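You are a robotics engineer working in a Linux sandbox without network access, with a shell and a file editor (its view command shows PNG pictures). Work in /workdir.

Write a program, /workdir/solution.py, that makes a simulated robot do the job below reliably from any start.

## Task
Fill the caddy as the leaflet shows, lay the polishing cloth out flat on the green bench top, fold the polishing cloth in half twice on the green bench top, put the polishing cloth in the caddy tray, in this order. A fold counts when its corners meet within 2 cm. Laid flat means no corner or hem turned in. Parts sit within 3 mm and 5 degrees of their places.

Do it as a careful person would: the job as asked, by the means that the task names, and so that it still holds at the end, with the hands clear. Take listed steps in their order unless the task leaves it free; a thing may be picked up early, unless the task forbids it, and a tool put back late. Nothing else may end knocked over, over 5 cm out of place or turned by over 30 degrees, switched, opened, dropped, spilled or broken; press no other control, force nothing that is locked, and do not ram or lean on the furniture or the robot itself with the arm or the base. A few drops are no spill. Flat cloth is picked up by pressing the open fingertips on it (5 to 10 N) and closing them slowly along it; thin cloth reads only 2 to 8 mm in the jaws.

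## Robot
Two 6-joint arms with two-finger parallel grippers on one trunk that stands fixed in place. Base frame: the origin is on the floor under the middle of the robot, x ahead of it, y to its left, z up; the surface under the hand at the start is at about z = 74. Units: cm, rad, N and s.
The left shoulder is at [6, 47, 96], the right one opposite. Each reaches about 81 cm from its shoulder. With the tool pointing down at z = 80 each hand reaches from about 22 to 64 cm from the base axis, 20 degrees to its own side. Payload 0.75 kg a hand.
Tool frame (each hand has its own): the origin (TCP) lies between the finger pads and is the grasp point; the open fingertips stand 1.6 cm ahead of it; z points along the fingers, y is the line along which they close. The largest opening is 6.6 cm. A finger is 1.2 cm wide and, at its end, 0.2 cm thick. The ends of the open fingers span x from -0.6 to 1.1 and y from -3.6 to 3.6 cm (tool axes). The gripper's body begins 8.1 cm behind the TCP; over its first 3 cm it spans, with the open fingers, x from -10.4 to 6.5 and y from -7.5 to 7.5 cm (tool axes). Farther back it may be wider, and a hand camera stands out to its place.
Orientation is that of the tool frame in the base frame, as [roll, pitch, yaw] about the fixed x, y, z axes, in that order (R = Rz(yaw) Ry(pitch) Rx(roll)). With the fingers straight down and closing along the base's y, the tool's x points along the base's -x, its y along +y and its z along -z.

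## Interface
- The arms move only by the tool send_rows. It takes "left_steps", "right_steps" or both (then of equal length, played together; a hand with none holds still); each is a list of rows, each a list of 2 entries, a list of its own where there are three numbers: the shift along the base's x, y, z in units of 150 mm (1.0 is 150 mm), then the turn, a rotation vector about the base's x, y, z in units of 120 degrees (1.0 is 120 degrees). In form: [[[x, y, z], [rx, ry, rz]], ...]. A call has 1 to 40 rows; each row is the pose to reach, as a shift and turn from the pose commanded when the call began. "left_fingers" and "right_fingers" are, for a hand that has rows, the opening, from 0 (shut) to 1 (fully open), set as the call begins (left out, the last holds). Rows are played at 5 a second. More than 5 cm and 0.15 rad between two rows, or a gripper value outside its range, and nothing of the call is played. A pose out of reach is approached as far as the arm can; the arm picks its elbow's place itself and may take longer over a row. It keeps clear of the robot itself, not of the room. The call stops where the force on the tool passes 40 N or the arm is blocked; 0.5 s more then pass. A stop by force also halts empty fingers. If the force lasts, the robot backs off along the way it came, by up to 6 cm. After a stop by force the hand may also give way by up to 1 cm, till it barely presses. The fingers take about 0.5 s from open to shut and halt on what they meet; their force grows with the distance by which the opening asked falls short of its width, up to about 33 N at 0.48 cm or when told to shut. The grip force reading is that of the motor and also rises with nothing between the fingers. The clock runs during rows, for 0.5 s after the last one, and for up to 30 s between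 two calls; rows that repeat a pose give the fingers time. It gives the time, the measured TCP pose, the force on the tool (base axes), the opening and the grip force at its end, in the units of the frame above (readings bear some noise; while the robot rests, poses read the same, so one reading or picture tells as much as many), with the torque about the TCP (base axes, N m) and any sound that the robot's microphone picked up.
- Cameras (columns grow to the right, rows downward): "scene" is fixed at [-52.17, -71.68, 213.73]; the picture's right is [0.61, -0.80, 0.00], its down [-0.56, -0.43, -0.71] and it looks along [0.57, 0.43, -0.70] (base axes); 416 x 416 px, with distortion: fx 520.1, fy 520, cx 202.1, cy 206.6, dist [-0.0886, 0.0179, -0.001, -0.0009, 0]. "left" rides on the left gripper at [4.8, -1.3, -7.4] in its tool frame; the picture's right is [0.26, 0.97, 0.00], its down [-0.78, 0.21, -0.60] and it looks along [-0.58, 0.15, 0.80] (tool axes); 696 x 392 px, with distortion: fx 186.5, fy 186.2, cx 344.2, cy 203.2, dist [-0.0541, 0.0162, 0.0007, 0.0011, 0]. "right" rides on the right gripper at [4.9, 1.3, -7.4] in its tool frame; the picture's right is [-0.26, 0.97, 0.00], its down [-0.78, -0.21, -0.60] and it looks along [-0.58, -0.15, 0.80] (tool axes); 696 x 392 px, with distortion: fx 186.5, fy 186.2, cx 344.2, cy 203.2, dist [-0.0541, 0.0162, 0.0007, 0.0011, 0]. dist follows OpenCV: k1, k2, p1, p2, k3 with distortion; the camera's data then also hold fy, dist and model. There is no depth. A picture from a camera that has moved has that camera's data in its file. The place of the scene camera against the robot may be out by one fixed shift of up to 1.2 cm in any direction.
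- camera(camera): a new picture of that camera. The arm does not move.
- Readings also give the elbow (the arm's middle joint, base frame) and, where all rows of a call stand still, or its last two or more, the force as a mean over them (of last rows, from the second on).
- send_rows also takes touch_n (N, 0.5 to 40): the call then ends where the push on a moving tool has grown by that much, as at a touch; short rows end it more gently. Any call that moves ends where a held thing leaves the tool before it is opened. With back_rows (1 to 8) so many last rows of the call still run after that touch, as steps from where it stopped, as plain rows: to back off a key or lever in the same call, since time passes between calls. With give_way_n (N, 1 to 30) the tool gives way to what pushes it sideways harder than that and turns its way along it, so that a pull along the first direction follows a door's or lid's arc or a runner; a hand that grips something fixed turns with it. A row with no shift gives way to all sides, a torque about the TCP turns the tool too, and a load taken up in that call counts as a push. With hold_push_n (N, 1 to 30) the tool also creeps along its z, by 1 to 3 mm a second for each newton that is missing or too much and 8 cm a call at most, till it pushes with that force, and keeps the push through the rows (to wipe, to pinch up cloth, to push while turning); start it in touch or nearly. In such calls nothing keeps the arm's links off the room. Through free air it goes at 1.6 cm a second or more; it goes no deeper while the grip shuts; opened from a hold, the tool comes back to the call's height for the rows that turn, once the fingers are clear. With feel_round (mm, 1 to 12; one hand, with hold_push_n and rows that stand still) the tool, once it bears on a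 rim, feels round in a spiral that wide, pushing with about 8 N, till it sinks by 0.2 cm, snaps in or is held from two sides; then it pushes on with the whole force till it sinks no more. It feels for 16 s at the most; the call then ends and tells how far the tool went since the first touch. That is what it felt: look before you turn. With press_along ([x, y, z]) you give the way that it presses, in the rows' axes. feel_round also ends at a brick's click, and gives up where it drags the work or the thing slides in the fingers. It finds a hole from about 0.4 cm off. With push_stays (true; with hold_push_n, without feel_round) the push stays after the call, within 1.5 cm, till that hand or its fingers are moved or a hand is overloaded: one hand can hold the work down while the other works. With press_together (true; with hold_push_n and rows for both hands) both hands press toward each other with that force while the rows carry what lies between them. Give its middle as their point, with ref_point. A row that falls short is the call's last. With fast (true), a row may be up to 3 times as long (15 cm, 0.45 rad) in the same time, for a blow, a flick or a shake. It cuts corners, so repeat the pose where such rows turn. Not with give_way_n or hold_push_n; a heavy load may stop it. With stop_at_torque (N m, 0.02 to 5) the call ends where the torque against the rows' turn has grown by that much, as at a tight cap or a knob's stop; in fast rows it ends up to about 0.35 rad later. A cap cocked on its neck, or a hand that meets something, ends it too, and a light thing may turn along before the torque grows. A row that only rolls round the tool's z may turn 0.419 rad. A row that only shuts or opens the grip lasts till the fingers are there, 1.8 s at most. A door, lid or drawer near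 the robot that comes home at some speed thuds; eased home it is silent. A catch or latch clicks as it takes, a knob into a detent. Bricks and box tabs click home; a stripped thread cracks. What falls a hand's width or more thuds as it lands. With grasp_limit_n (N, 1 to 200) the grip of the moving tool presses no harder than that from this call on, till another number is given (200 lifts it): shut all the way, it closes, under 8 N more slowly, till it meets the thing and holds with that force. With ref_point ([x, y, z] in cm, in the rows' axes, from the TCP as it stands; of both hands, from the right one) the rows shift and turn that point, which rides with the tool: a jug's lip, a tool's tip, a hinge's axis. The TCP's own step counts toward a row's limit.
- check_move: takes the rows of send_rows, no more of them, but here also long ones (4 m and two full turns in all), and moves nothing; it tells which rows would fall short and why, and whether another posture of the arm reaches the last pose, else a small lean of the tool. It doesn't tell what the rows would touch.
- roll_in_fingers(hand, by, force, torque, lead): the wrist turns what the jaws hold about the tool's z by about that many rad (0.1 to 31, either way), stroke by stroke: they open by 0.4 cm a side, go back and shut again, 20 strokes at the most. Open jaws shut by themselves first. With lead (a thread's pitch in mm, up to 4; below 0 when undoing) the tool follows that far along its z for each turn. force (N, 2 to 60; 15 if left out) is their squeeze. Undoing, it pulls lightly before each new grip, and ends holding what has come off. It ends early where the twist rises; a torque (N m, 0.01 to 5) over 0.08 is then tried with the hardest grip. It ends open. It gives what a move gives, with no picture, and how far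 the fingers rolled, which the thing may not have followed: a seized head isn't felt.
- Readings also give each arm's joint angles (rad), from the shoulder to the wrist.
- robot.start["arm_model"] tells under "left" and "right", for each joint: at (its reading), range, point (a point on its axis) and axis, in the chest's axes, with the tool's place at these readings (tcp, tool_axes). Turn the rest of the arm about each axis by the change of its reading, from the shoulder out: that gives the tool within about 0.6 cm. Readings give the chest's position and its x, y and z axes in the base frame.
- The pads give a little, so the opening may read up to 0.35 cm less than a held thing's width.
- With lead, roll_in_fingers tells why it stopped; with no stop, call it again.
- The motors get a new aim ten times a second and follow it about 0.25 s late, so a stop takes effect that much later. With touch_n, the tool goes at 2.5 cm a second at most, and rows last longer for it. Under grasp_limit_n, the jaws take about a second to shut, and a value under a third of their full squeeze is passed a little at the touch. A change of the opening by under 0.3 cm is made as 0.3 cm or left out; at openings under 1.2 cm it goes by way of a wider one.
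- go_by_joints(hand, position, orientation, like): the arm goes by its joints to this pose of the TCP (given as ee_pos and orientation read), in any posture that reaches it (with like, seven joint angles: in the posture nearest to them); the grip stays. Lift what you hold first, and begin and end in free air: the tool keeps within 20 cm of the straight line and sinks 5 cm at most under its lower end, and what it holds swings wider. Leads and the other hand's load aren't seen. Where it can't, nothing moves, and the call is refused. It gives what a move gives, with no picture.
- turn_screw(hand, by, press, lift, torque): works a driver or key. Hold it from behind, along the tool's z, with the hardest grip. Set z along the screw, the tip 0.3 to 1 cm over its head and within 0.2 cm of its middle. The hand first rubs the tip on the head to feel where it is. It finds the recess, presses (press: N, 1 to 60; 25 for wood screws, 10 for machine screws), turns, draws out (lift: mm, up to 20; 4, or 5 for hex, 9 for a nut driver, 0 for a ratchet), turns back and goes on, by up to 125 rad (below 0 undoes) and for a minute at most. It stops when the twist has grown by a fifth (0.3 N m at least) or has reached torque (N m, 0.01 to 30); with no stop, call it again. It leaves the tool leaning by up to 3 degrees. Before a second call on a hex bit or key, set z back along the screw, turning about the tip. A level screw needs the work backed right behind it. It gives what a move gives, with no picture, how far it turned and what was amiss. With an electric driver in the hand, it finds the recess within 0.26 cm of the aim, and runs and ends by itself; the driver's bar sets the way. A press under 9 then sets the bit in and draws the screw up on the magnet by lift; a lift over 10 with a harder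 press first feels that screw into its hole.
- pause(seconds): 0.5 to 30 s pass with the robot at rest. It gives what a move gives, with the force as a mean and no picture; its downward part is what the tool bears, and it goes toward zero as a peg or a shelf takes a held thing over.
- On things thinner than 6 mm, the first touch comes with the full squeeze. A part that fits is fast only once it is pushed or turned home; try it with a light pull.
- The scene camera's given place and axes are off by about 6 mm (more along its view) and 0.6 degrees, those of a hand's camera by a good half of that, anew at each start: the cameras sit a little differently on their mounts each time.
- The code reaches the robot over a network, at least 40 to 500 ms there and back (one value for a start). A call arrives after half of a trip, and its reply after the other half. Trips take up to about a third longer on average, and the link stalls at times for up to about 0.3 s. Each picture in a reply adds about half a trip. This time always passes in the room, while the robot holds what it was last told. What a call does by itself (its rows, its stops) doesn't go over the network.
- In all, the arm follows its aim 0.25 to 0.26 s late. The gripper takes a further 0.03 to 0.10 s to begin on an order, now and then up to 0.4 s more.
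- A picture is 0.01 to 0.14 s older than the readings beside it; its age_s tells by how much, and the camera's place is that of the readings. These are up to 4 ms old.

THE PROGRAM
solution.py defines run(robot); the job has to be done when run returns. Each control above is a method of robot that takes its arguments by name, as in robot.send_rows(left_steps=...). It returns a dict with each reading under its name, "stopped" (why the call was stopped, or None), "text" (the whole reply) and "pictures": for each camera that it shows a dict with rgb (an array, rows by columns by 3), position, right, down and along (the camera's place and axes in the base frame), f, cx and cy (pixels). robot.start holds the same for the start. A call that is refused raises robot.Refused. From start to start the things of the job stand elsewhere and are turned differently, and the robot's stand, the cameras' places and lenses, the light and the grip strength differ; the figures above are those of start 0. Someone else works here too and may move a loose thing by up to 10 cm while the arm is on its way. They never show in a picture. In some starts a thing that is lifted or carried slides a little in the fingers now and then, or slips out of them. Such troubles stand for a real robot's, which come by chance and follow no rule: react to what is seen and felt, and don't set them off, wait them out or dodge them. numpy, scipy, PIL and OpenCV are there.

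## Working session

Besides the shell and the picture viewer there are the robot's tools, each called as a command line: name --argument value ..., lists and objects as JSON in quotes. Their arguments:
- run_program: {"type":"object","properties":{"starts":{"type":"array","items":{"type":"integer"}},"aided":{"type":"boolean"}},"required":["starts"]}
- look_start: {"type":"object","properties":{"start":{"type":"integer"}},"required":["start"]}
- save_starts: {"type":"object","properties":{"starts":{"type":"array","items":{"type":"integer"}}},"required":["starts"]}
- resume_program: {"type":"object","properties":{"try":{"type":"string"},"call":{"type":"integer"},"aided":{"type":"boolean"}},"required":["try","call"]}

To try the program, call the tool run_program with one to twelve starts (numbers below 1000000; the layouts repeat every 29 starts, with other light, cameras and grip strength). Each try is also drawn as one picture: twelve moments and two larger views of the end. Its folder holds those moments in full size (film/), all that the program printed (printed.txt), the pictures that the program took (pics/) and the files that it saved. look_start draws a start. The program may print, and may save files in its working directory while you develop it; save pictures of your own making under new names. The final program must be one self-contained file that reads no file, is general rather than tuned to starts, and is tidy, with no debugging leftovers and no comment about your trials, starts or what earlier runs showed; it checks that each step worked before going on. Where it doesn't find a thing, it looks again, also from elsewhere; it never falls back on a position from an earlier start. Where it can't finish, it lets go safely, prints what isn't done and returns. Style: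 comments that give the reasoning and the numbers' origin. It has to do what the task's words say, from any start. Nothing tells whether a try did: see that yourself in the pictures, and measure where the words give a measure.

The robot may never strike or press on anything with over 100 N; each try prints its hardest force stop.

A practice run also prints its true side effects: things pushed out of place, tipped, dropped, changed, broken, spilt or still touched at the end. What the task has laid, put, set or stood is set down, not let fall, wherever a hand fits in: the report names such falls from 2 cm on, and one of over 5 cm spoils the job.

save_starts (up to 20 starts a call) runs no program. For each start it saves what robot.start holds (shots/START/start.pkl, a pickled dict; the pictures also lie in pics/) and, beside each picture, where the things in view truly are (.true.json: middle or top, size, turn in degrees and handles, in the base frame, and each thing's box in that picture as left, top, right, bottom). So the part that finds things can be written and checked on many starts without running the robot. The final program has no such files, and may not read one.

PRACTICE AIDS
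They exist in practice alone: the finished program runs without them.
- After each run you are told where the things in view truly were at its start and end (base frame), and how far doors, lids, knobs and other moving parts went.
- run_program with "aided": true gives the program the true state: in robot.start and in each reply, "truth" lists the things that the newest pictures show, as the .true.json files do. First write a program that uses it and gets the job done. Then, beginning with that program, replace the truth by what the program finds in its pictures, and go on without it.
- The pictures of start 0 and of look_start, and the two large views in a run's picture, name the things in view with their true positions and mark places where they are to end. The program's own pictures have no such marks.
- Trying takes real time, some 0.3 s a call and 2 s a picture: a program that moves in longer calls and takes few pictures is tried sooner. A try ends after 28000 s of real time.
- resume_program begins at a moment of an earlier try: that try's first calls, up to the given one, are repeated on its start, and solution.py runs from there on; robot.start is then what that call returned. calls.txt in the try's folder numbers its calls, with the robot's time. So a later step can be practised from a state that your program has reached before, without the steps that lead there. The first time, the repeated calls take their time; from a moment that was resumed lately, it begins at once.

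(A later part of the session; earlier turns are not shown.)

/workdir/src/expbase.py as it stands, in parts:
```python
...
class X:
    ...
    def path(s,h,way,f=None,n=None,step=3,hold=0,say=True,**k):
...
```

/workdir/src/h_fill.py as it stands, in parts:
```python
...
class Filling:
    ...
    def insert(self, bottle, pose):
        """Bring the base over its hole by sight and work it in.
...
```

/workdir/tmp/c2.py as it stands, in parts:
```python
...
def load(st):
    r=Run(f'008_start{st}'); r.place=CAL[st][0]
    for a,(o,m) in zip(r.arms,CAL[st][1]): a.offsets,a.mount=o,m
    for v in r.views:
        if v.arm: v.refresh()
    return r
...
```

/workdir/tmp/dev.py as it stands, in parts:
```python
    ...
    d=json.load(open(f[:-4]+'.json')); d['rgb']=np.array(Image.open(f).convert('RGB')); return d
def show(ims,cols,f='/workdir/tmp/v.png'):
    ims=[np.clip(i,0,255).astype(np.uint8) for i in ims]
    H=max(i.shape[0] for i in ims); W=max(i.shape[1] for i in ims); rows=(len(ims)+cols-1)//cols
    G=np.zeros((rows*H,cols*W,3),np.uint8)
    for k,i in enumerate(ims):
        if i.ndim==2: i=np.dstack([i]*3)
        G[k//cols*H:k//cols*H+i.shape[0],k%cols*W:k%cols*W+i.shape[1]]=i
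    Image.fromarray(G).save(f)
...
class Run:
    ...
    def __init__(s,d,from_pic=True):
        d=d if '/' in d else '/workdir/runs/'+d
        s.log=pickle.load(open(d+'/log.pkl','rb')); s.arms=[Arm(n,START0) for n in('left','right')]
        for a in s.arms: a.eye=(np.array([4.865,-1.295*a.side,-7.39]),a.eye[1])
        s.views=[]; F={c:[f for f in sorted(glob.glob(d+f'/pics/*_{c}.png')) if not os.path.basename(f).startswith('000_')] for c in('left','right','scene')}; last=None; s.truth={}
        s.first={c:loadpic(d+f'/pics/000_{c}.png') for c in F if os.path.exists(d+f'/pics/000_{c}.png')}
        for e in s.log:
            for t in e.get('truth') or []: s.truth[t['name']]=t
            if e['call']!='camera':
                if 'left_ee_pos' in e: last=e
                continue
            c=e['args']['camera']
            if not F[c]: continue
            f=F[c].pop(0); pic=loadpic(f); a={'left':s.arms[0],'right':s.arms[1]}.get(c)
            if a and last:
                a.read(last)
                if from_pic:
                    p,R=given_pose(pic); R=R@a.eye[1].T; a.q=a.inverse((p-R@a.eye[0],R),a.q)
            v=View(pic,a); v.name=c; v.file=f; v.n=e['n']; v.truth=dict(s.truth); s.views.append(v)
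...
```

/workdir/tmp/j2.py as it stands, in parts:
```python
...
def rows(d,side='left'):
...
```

run_program --starts '[377,378,381,387,389,393]' --aided true

```text
start 377: the program ran to its end; ended at 439 s after 186 calls; force stops 0; side effects: none; picture: runs/014_start377/film.png
truly, at the start (base frame, cm): lemon oil bottle middle [49.4, 45.1, 78.7], turned -179.0 degrees; paste wax jar middle [52.0, 36.8, 78.2], turned -92.0 degrees; nut lubricant stick middle [57.6, 35.3, 79.2], turned -158.0 degrees; lacquer gloss bottle middle [59.7, 42.1, 80.7], turned -89.0 degrees; string cleaner bottle middle [32.9, 48.2, 75.2], turned 2.0 degrees; polishing cloth middle [46.2, -36.1, 75.9], its own corners [[39.7, -31.5, 74.1], [37.3, -40.2, 75.9], [53.5, -36.1, 74.1], [47.8, -24.8, 74.1]], 24% lying open; green bench top top [64.8, -1.5, 74.0], turned 90.0 degrees; caddy tray top [40.3, 19.0, 74.6], turned -90.0 degrees; care caddy middle [44.3, 19.0, 75.6], turned -90.0 degrees; brown work board middle [45.3, 38.5, 74.6], turned -90.0 degrees
truly, at the end (base frame, cm): lemon oil bottle middle [49.4, 45.1, 78.7], turned -179.0 degrees; paste wax jar middle [52.0, 36.8, 78.2], turned -92.0 degrees; nut lubricant stick middle [57.6, 35.3, 79.2], turned -158.0 degrees; lacquer gloss bottle middle [59.7, 42.1, 80.7], turned -89.0 degrees; string cleaner bottle middle [32.9, 48.2, 75.2], turned 2.0 degrees; polishing cloth middle [49.6, -18.2, 75.2], its own corners [[44.3, -12.9, 74.3], [61.3, -33.4, 76.5], [38.0, -18.5, 74.1], [41.6, -4.6, 77.5]], 42% lying open; green bench top top [64.8, -1.5, 74.0], turned 90.0 degrees; caddy tray top [40.3, 19.0, 74.6], turned -90.0 degrees; care caddy middle [44.3, 19.0, 75.6], turned -90.0 degrees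; caddy leaflet middle [79.3, 19.2, 87.3], turned -97.0 degrees; brown work board middle [45.3, 38.5, 74.6], turned -90.0 degrees
EXC .py", line 2273, in abort_check
    if NTROUBLE[0]>=NTROUBLE[1]: raise Abort('too many troubles')
                                 ^^^^^^^^^^^^^^^^^^^^^^^^^^^^^^^^
<run_path>.Abort: too many troubles

start 378: the program ran to its end; ended at 631 s after 255 calls; force stops 0; side effects: none; picture: runs/014_start378/film.png
truly, at the start (base frame, cm): lemon oil bottle middle [51.5, 51.6, 79.9], turned 171.0 degrees; paste wax jar middle [28.1, 44.5, 78.2], turned -110.0 degrees; nut lubricant stick middle [45.3, 51.8, 79.2], turned 58.0 degrees; lacquer gloss bottle middle [35.6, 45.7, 80.7], turned -36.0 degrees; string cleaner bottle middle [61.0, 50.3, 78.5], turned 148.0 degrees; polishing cloth middle [52.0, -25.7, 76.0], its own corners [[46.1, -22.5, 74.1], [44.2, -31.6, 74.6], [60.4, -23.8, 74.1], [50.5, -14.5, 74.4]], 24% lying open; green bench top top [64.8, 8.5, 74.0], turned 90.0 degrees; caddy tray top [40.3, 29.0, 74.6], turned -90.0 degrees; care caddy middle [44.3, 29.0, 75.6], turned -90.0 degrees; brown work board middle [43.7, 47.4, 74.6], turned -88.0 degrees; caddy leaflet middle [78.8, 31.7, 87.3], turned -89.0 degrees
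truly, at the end (base frame, cm): lemon oil bottle middle [51.5, 51.6, 79.9], turned 171.0 degrees; paste wax jar middle [28.1, 44.5, 78.2], turned -110.0 degrees; nut lubricant stick middle [45.3, 51.8, 79.2], turned 58.0 degrees; lacquer gloss bottle middle [35.6, 45.7, 80.7], turned -36.0 degrees; string cleaner bottle middle [61.0, 50.3, 78.5], turned 148.0 degrees; polishing cloth middle [33.9, -14.0, 75.4], its own corners [[50.2, -14.6, 74.8], [31.1, -25.9, 75.6], [33.0, 0.3, 74.1], [30.2, -7.5, 74.3]], 33% lying open; green bench top top [64.8, 8.5, 74.0], turned 90.0 degrees; folded red t-shirt middle [46.2, -54.4, 76.9], turned -89.0 degrees; folded red t-shirt middle [47.9, -53.9, 74.9], turned -91.0 degrees; care caddy middle [44.3, 29.0, 75.6], turned -90.0 degrees
EXC robot.t,end=' ')
                        ~~~~~~~~^^
  File "solution.py", line 2143, in spread
    raise Trouble("the cloth was not laid out flat")
<run_path>.Trouble: the cloth was not laid out flat

start 381: the program ran to its end; ended at 538 s after 243 calls; force stops 0; side effects: none; picture: runs/014_start381/film.png
truly, at the start (base frame, cm): lemon oil bottle middle [41.9, 48.0, 79.9], turned 49.0 degrees; paste wax jar middle [29.7, 43.8, 78.2], turned -108.0 degrees; nut lubricant stick middle [31.9, 38.3, 77.2], turned 3.0 degrees; lacquer gloss bottle middle [52.8, 46.1, 80.7], turned 122.0 degrees; string cleaner bottle middle [55.8, 39.7, 79.7], turned 176.0 degrees; polishing cloth middle [42.6, -28.1, 75.9], its own corners [[35.7, -21.2, 74.1], [33.5, -29.8, 75.4], [43.4, -25.6, 79.2], [47.2, -18.1, 74.1]], 21% lying open; green bench top top [64.8, 3.5, 74.0], turned 90.0 degrees; caddy tray top [40.3, 24.0, 74.6], turned -90.0 degrees; care caddy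 middle [44.3, 24.0, 75.6], turned -90.0 degrees; brown work board middle [45.2, 43.5, 74.6], turned -89.0 degrees; caddy leaflet middle [79.2, 17.1, 87.3], turned -107.0 degrees
truly, at the end (base frame, cm): lemon oil bottle middle [41.9, 48.0, 79.9], turned 49.0 degrees; paste wax jar middle [29.7, 43.8, 78.2], turned -108.0 degrees; nut lubricant stick middle [31.9, 38.3, 77.2], turned 3.0 degrees; lacquer gloss bottle middle [52.8, 46.1, 80.7], turned 122.0 degrees; string cleaner bottle middle [55.8, 39.7, 79.7], turned 176.0 degrees; polishing cloth middle [38.8, -13.2, 74.7], its own corners [[27.7, -26.2, 74.1], [29.7, -4.1, 74.6], [48.9, -14.5, 74.5], [56.0, -21.6, 75.0]], 60% lying open; green bench top top [64.8, 3.5, 74.0], turned 90.0 degrees; caddy tray top [40.3, 24.0, 74.6], turned -90.0 degrees; care caddy middle [44.3, 24.0, 75.6], turned -90.0 degrees; caddy leaflet middle [79.2, 17.1, 87.3], turned -107.0 degrees
EXC robot.t,end=' ')
                        ~~~~~~~~^^
  File "solution.py", line 2143, in spread
    raise Trouble("the cloth was not laid out flat")
<run_path>.Trouble: the cloth was not laid out flat

start 387: the program ran to its end; ended at 192 s after 84 calls; force stops 0; side effects: none; picture: runs/014_start387/film.png
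truly, at the start (base frame, cm): lemon oil bottle middle [43.5, 39.5, 78.7], turned 89.0 degrees; paste wax jar middle [35.1, 28.8, 78.2], turned 11.0 degrees; nut lubricant stick middle [57.5, 35.6, 79.2], turned 23.0 degrees; lacquer gloss bottle middle [54.8, 29.4, 80.7], turned -135.0 degrees; string cleaner bottle middle [61.2, 43.8, 75.2], turned -178.0 degrees; polishing cloth middle [47.9, -40.7, 75.9], its own corners [[40.6, -36.2, 74.2], [39.3, -45.9, 74.1], [55.9, -41.4, 74.1], [51.8, -28.3, 74.1]], 26% lying open; green bench top top [64.8, -6.5, 74.0], turned 90.0 degrees; caddy tray top [40.3, 14.0, 74.6], turned -90.0 degrees; care caddy middle [44.3, 14.0, 75.6], turned -90.0 degrees
truly, at the end (base frame, cm): lemon oil bottle middle [43.5, 39.5, 78.7], turned 89.0 degrees; paste wax jar middle [35.1, 28.8, 78.2], turned 11.0 degrees; nut lubricant stick middle [57.5, 35.6, 79.2], turned 23.0 degrees; lacquer gloss bottle middle [54.8, 29.4, 80.7], turned -135.0 degrees; string cleaner bottle middle [61.2, 43.8, 75.2], turned -178.0 degrees; polishing cloth middle [50.1, -20.5, 74.9], its own corners [[61.2, -35.3, 76.0], [47.5, -25.1, 74.1], [37.7, -6.2, 74.1], [46.7, -10.2, 74.2]], 39% lying open; green bench top top [64.8, -6.5, 74.0], turned 90.0 degrees; caddy tray top [40.3, 14.0, 74.6], turned -90.0 degrees; care caddy middle [44.3, 14.0, 75.6], turned -90.0 degrees; brown work board middle [47.3, 32.9, 74.6], turned -87.0 degrees
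EXC .py", line 2273, in abort_check
    if NTROUBLE[0]>=NTROUBLE[1]: raise Abort('too many troubles')
                                 ^^^^^^^^^^^^^^^^^^^^^^^^^^^^^^^^
<run_path>.Abort: too many troubles

start 389: the program ran to its end; ended at 545 s after 233 calls; force stops 0; side effects: none; picture: runs/014_start389/film.png
truly, at the start (base frame, cm): lemon oil bottle middle [60.4, 43.0, 79.9], turned -120.0 degrees; paste wax jar middle [31.4, 41.0, 78.2], turned 14.0 degrees; nut lubricant stick middle [43.4, 45.1, 78.0], turned -98.0 degrees; lacquer gloss bottle middle [58.4, 34.3, 80.7], turned 147.0 degrees; string cleaner bottle middle [38.5, 39.7, 79.7], turned 71.0 degrees; polishing cloth middle [55.8, -34.2, 75.9], its own corners [[49.3, -30.6, 74.1], [45.3, -36.9, 75.0], [64.6, -34.5, 74.1], [59.6, -23.7, 74.1]], 26% lying open; green bench top top [64.8, -1.5, 74.0], turned 90.0 degrees; caddy tray top [40.3, 19.0, 74.6], turned -90.0 degrees; care caddy middle [44.3, 19.0, 75.6], turned -90.0 degrees; brown work board middle [45.3, 38.5, 74.6], turned -90.0 degrees
truly, at the end (base frame, cm): lemon oil bottle middle [60.4, 43.0, 79.9], turned -120.0 degrees; paste wax jar middle [31.4, 41.0, 78.2], turned 14.0 degrees; nut lubricant stick middle [43.4, 45.1, 78.0], turned -98.0 degrees; lacquer gloss bottle middle [58.4, 34.3, 80.7], turned 147.0 degrees; string cleaner bottle middle [38.5, 39.7, 79.7], turned 71.0 degrees; polishing cloth middle [42.6, -10.1, 74.6], its own corners [[49.1, -3.0, 74.7], [50.5, -2.2, 74.1], [50.2, -5.7, 74.6], [48.1, -3.9, 74.6]], 27% lying open; green bench top top [64.8, -1.5, 74.0], turned 90.0 degrees; caddy tray top [40.3, 19.0, 74.6], turned -90.0 degrees; care caddy middle [44.3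, 19.0, 75.6], turned -90.0 degrees; folded red t-shirt middle [46.2, -64.4, 76.9], turned -89.0 degrees; folded red t-shirt middle [47.9, -63.9, 74.9], turned -91.0 degrees; caddy leaflet middle [76.8, 14.4, 87.3], turned -80.0 degrees; brown work board middle [45.3, 38.5, 74.6], turned -90.0 degrees
flat 434.4 f1 True f2 True EXC h, outline, 10.0)
    ~~~~~~~~~^^^^^^^^^^^^^^^^^^^^^^
  File "solution.py", line 1921, in take
    raise Trouble("the cloth has slid out of reach")
<run_path>.Trouble: the cloth has slid out of reach

start 393: the program ran to its end; ended at 471 s after 214 calls; force stops 0; side effects: none; picture: runs/014_start393/film.png
truly, at the start (base frame, cm): lemon oil bottle middle [66.2, 45.0, 78.1], turned 133.0 degrees; paste wax jar middle [33.6, 51.1, 78.2], turned -132.0 degrees; nut lubricant stick middle [57.0, 42.4, 77.4], turned 66.0 degrees; lacquer gloss bottle middle [46.2, 55.4, 79.5], turned -179.0 degrees; string cleaner bottle middle [26.0, 45.0, 75.2], turned -177.0 degrees; polishing cloth middle [49.0, -20.6, 76.0], its own corners [[43.7, -15.6, 74.1], [40.2, -24.2, 74.4], [56.5, -25.1, 74.1], [51.0, -9.0, 74.1]], 22% lying open; green bench top top [64.8, 8.5, 74.0], turned 90.0 degrees; caddy tray top [40.3, 29.0, 74.6], turned -90.0 degrees; care caddy middle [44.3, 29.0, 75.6], turned -90.0 degrees; brown work board middle [45.3, 48.5, 74.6], turned -90.0 degrees
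truly, at the end (base frame, cm): lemon oil bottle middle [66.2, 45.0, 78.1], turned 133.0 degrees; paste wax jar middle [33.6, 51.1, 78.2], turned -132.0 degrees; nut lubricant stick middle [57.0, 42.4, 77.4], turned 66.0 degrees; lacquer gloss bottle middle [46.2, 55.4, 79.5], turned -179.0 degrees; string cleaner bottle middle [26.0, 45.0, 75.2], turned -177.0 degrees; polishing cloth middle [47.8, -17.9, 74.9], its own corners [[40.2, 2.1, 75.0], [41.4, -20.1, 74.1], [61.4, -35.2, 75.5], [51.6, -12.9, 75.5]], 40% lying open; green bench top top [64.8, 8.5, 74.0], turned 90.0 degrees; caddy tray top [40.3, 29.0, 74.6], turned -90.0 degrees; folded red t-shirt middle [46.2, -54.4, 76.9], turned -89.0 degrees; folded red t-shirt middle [47.9, -53.9, 74.9], turned -91.0 degrees
EXC robot.t,end=' ')
                        ~~~~~~~~^^
  File "solution.py", line 2143, in spread
    raise Trouble("the cloth was not laid out flat")
<run_path>.Trouble: the cloth was not laid out flat
```

```bash
cd /workdir; cat > tmp/tops.py <<'E'
import sys,glob,cv2,numpy as np
from PIL import Image
sc=float(sys.argv[1]); rows=[]
for d in sys.argv[2:]:
    a=None
    if ':' in d: d,a=d.split(':')
    F=sorted(glob.glob(f'/workdir/runs/{d}/top_*.png')); F=eval(f'F[{a.replace("_",":")}]') if a else F
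    rows.append([cv2.resize(cv2.imread(f),None,fx=sc,fy=sc,interpolation=cv2.INTER_AREA) for f in F])
n=rows[0][0].shape[0]; W=min(max(map(len,rows)),1900//n); rows=[r[i:i+W] for r in rows for i in range(0,len(r),W)]
G=np.zeros((len(rows)*n,W*n,3),np.uint8)
for i,r in enumerate(rows):
    for j,im in enumerate(r): G[i*n:i*n+n,j*n:j*n+n]=im
cv2.imwrite('/workdir/tmp/v.png',G)
E
python3 tmp/tops.py .62 014_start377 014_start378 014_start381 014_start387 014_start389:0_10 014_start393; grep -h "TROUBLE\|stopped" runs/014_*/log.txt | cut -c1-250
```

```text
TROUBLE the cloth has slid out of reach
TROUBLE the cloth has slid out of reach
TROUBLE the cloth has slid out of reach
TROUBLE the cloth has slid out of reach
    say("TROUBLE", trouble); abort_check()
    if NTROUBLE[0]>=NTROUBLE[1]: raise Abort('too many troubles')
TROUBLE the cloth has slid out of reach
TROUBLE the cloth has slid out of reach
TROUBLE the cloth has slid out of reach
TROUBLE the cloth has slid out of reach
TROUBLE the cloth has slid out of reach
TROUBLE the cloth has slid out of reach
TROUBLE the cloth has slid out of reach
    say("TROUBLE", trouble); abort_check()
    if NTROUBLE[0]>=NTROUBLE[1]: raise Abort('too many troubles')
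TROUBLE the cloth has slid out of reach
TROUBLE the cloth has slid out of reach
TROUBLE the cloth has slid out of reach
TROUBLE the cloth has slid out of reach
TROUBLE the cloth has slid out of reach
```

View /workdir/tmp/v.png

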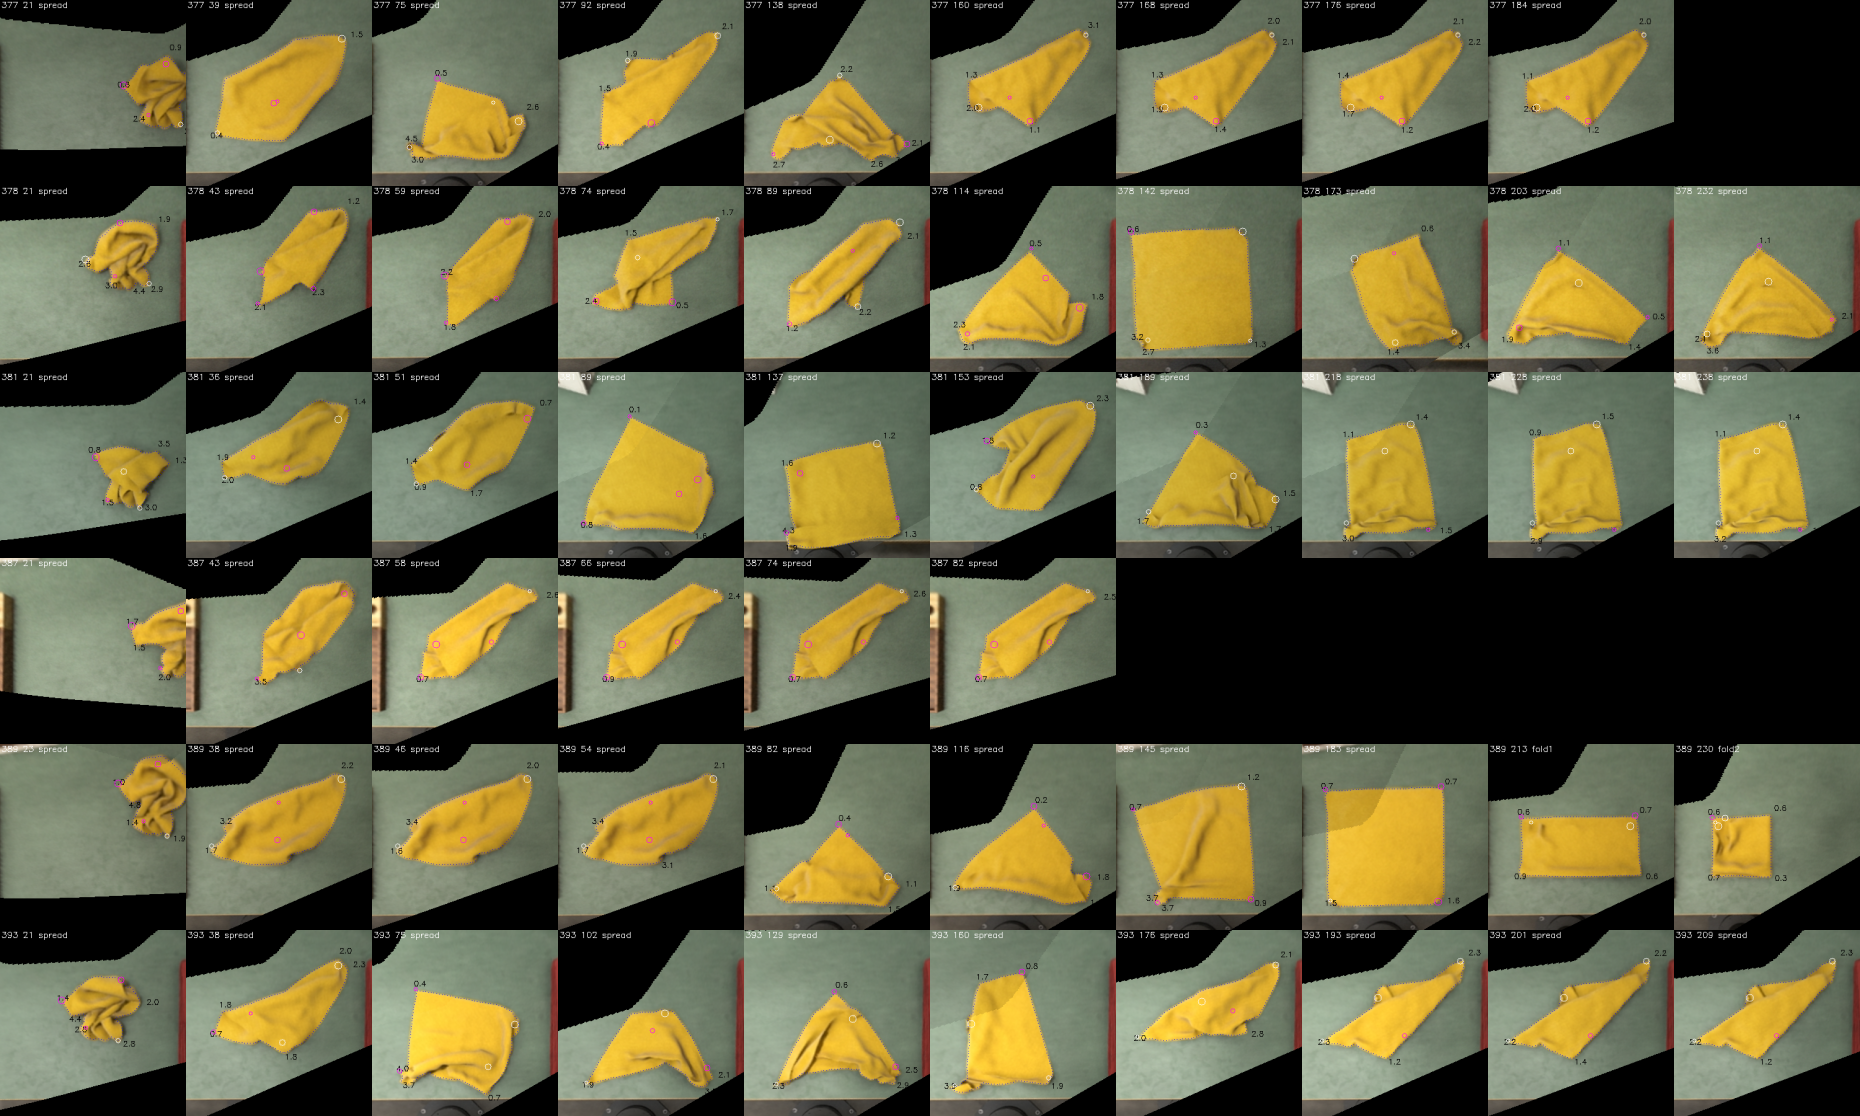

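```bash
cd /workdir && grep -v "pressed\|  shut" runs/014_start389/log.txt | sed 's/, /,/g' | cut -c1-215 | head -75 | tail -58; python3 tmp/tops.py 1.25 014_start389:6_10 014_start378:5_9 014_start393:1_5
```

```text
  up 0.2 27.8 167.4
  hang 24.18 True [-154.0,-74.0] T[[63.4,-21.5,15.9],[60.9,-3.6,31.7],[62.9,-16.5,11.3],[60.1,-31.5,24.8]] open 0.19 top 107.8
  laid T[[46.0,-19.3,0.3],[29.5,-2.5,2.9],[48.6,-17.0,0.1],[34.6,-30.8,0.1]] open 0.39 top 78.8
LOOK spread 82 200.6 1 0.42 [29.28,25.85,16.04,28.27] 5.699999809265137 T[[45.4,-20.0,0.3],[31.1,-0.7,1.9],[48.5,-17.5,0.2],[34.4,-30.8,0.5]] open 0.43 top 77.3
 choice 3.25 [['left',[30.63,1.01],'c1 [-0.5,1.7]'],['right',[26.32,-30.15],'c3 [-8.1,0.7]']] [3.3,4.3,4.9,5.0,5.7]
  hover left 84 [0.4,0.4] 0.9399999976158142 yaw [91.0,0.0,-90.0] c1 [-0.1,2.1]
  up 0.12 27.9 231.1
  hover right 101 [-0.6,0.2] 0.8899999856948853 yaw [-65.0,0.0,0.0] c3 [-7.9,1.3]
  up 0.2 28.3 251.0
  hang 25.77 False [101.0,-56.0] T[[67.5,-24.1,13.2],[61.4,-3.6,31.0],[66.4,-20.3,7.0],[64.8,-33.6,27.5]] open 0.24 top 107.4
  laid T[[48.4,-22.4,0.3],[30.2,-0.8,1.7],[53.3,-19.8,0.3],[35.8,-32.0,0.1]] open 0.46 top 78.6
LOOK spread 116 277.5 1 0.51 [3.87,39.8,32.1,33.78] 4.010000228881836 T[[48.1,-22.6,0.3],[31.5,1.2,0.5],[53.3,-19.8,0.2],[34.4,-34.0,0.1]] open 0.52 top 76.6
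 choice 3.06 [['left',[31.36,1.78],'c1 [-0.1,0.6]'],['right',[52.75,-20.05],'c2 [-0.5,-0.2]']] [3.1,5.4,5.6,6.1,6.2]
  hover left 118 [0.0,0.2] 0.9100000262260437 yaw [-150.0,0.0,0.0] c1 [-0.1,0.8]
  up 0.2 26.6 297.0
  hover right 128 [0.0,0.8] 0.9399999976158142 yaw [-97.0,0.0,-0.0] c2 [-0.3,-0.3]
  up 0.16 27.6 315.7
  hang 23.32 True [15.0,-38.0] T[[63.1,-0.1,6.5],[60.5,-2.3,32.9],[61.9,-26.1,32.9],[63.6,-27.9,4.3]] open 0.13 top 107.0
  laid T[[52.3,3.5,0.1],[30.0,-2.2,4.0],[30.1,-26.2,3.2],[58.5,-25.8,1.3]] open 0.78 top 78.0
LOOK spread 145 348.3 2 0.81 [26.03,24.71,31.88,31.18] 1.6399999856948853 T[[52.4,3.5,0.1],[27.4,-3.0,0.1],[28.3,-28.2,0.1],[58.5,-25.8,1.3]] open 0.82 top 77.6
 choice 3.3 [['left',[51.89,3.06],'c0 [-0.5,-0.4]'],['right',[59.13,-26.47],'c3 [0.6,-0.7]']] [3.3,4.1,4.2,6.1,6.1]
  hover left 147 [0.4,0.2] 0.949999988079071 yaw [-23.0,24.0,0.0] c0 [-0.1,-0.2]
  up 0.0 21.5 366.0
  hover left 156 [-0.0,0.6] 0.9599999785423279 yaw [-23.0,24.0,0.0] c0 [0.0,-0.2]
  up 0.2 28.1 381.7
  hover right 167 [0.0,2.2] 0.8999999761581421 yaw [-122.0,0.0,0.0] c3 [0.4,-1.0]
  up 0.24 28.1 401.5
  hang 24.06 True [-142.0,-44.0] T[[62.7,-2.9,32.9],[66.4,-0.4,5.7],[67.0,-29.7,5.3],[61.3,-26.6,33.4]] open 0.16 top 107.6
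  laid T[[30.9,-1.9,1.7],[57.7,1.8,0.1],[58.5,-29.4,0.1],[30.0,-26.1,3.9]] open 0.93 top 77.9
LOOK spread 183 434.4 2 0.99 [31.2,31.01,31.36,31.39] 1.190000057220459 T[[27.9,0.4,1.6],[57.7,1.8,0.1],[58.6,-29.4,0.1],[27.6,-28.6,0.3]] open 0.99 top 75.6
  hover left 185 [0.4,-0.2] 0.949999988079071 yaw [-134.0,8.0,0.0] c0 [-1.2,0.4]
  up 0.2 24.7 451.8
  hover right 194 [-1.0,1.4] 0.9300000071525574 yaw [136.0,8.0,0.0] c3 [-0.5,-1.3]
  up 0.2 27.7 472.3
  drawn T[[26.5,-2.5,14.9],[50.5,-0.9,0.1],[50.8,-31.6,0.1],[26.5,-28.3,13.5]] open 0.82 top 88.9
  over T[[37.8,-2.7,9.6],[50.5,-0.9,0.1],[50.8,-31.6,0.1],[38.6,-28.2,7.6]] open 0.6 top 83.6
  far corner 205 [2.8,-1.4] 0.9399999976158142 c1 [-0.7,-0.5]
  far corner 206 [3.0,-1.0] 0.949999988079071 c2 [-0.8,-0.9]
  placed T[[46.3,-3.4,2.6],[50.4,-0.9,0.1],[50.8,-31.6,0.1],[47.2,-29.5,1.1]] open 0.5 top 76.6
LOOK fold1 213 497.9 1 0.51 [15.72,32.0,16.05,31.05] 0.5899999737739563 T[[48.9,-3.6,1.7],[50.4,-0.9,0.1],[50.8,-31.6,0.1],[47.9,-30.3,1.5]] open 0.5 top 75.9
  hover right 215 [-0.2,0.0] 0.9200000166893005 yaw [0.0,0.0,-0.0] c3 [-5.6,-2.3]
  up 0.32 28.1 513.5
  end 224 [0.21,-1.2] 0.9300000071525574 T[[48.9,-4.6,1.7],[50.3,-2.2,0.1],[49.2,-16.6,9.6],[47.2,-15.6,11.1]] open 0.3 top 85.9
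  placed T[[48.7,-3.4,1.6],[50.3,-2.2,0.1],[49.0,-5.8,0.6],[47.4,-4.5,1.8]] open 0.27 top 78.7
LOOK fold2 230 534.6 1 0.26 [15.26,15.61,16.52,15.72] 0.3400000035762787 T[[48.9,-3.1,0.7],[50.3,-2.2,0.1],[50.0,-5.7,0.6],[47.9,-4.0,0.6]] open 0.27 top 77.0
  hover left 233 [1.0,0.0] 0.8100000023841858 yaw [1.0,40.0,0.0] c3 [-4.6,1.5]
Traceback (most recent call last):
  File "solution.py",line 2257,in run
    try: main(spy)
         ~~~~^^^^^
  File "solution.py",line 2323,in main
    F.put_in_tray(O,C); say('END',true_cloth(F)); F.view_of(w.left,in_caddy(w.scene.caddy,(TRAY_X,0,0)),26); w.park(w.left); print(robot.t)
    ~~~~~~~~~~~~~^^^^^
  File "solution.py",line 2222,in put_in_tray
    self.take(pinch,outline,10.0)
    ~~~~~~~~~^^^^^^^^^^^^^^^^^^^^^^
  File "solution.py",line 1921,in take
    raise Trouble("the cloth has slid out of reach")
```

View /workdir/tmp/v.png

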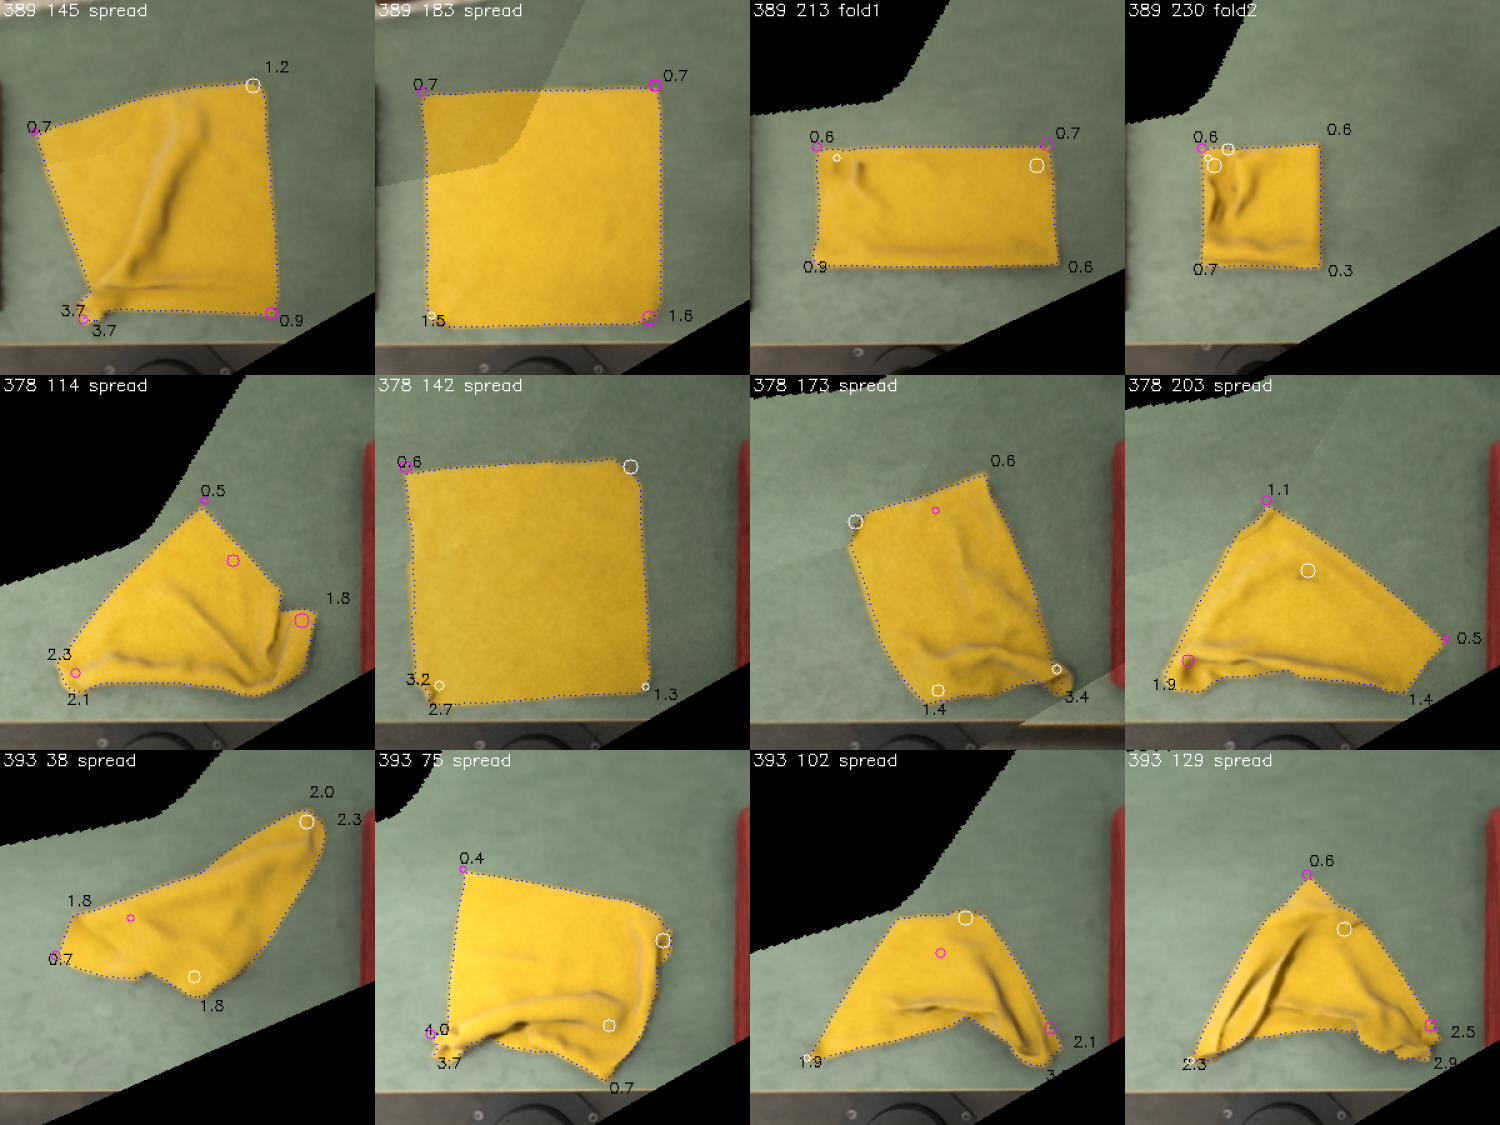

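```bash
cd /workdir && cat > tmp/pics.py <<'E'
import sys; sys.path.insert(0,'/workdir/tmp')
from dev import *
# pics.py cols scale crop run:n,n,n ...
ims=[]; sc=float(sys.argv[2]); x0,y0,x1,y1=map(int,sys.argv[3].split(','))
for a in sys.argv[4:]:
    d,ns=a.split(':'); d='/workdir/runs/'+d; L=pickle.load(open(d+'/log.pkl','rb'))
    F={c:[f for f in sorted(glob.glob(d+f'/pics/*_{c}.png')) if not os.path.basename(f).startswith('000_')] for c in('left','right','scene')}
    M={e['n']:F[e['args']['camera']].pop(0) for e in L if e['call']=='camera' and F[e['args']['camera']]}
    for n in ns.split(','):
        im=np.array(Image.open(M[int(n)]).convert('RGB')); im=im if 'scene' in M[int(n)] else im[y0:y1,x0:x1]
        im=cv2.resize(im,None,fx=sc,fy=sc,interpolation=cv2.INTER_CUBIC); cv2.putText(im,d[-3:]+' '+n,(3,14),0,.5,(255,255,255)); ims.append(im)
show(ims,int(sys.argv[1]))
E
python3 tmp/pics.py 3 1.6 180,0,520,240 014_start389:185,194,205,206,224,233
```

```text
(no output)
```

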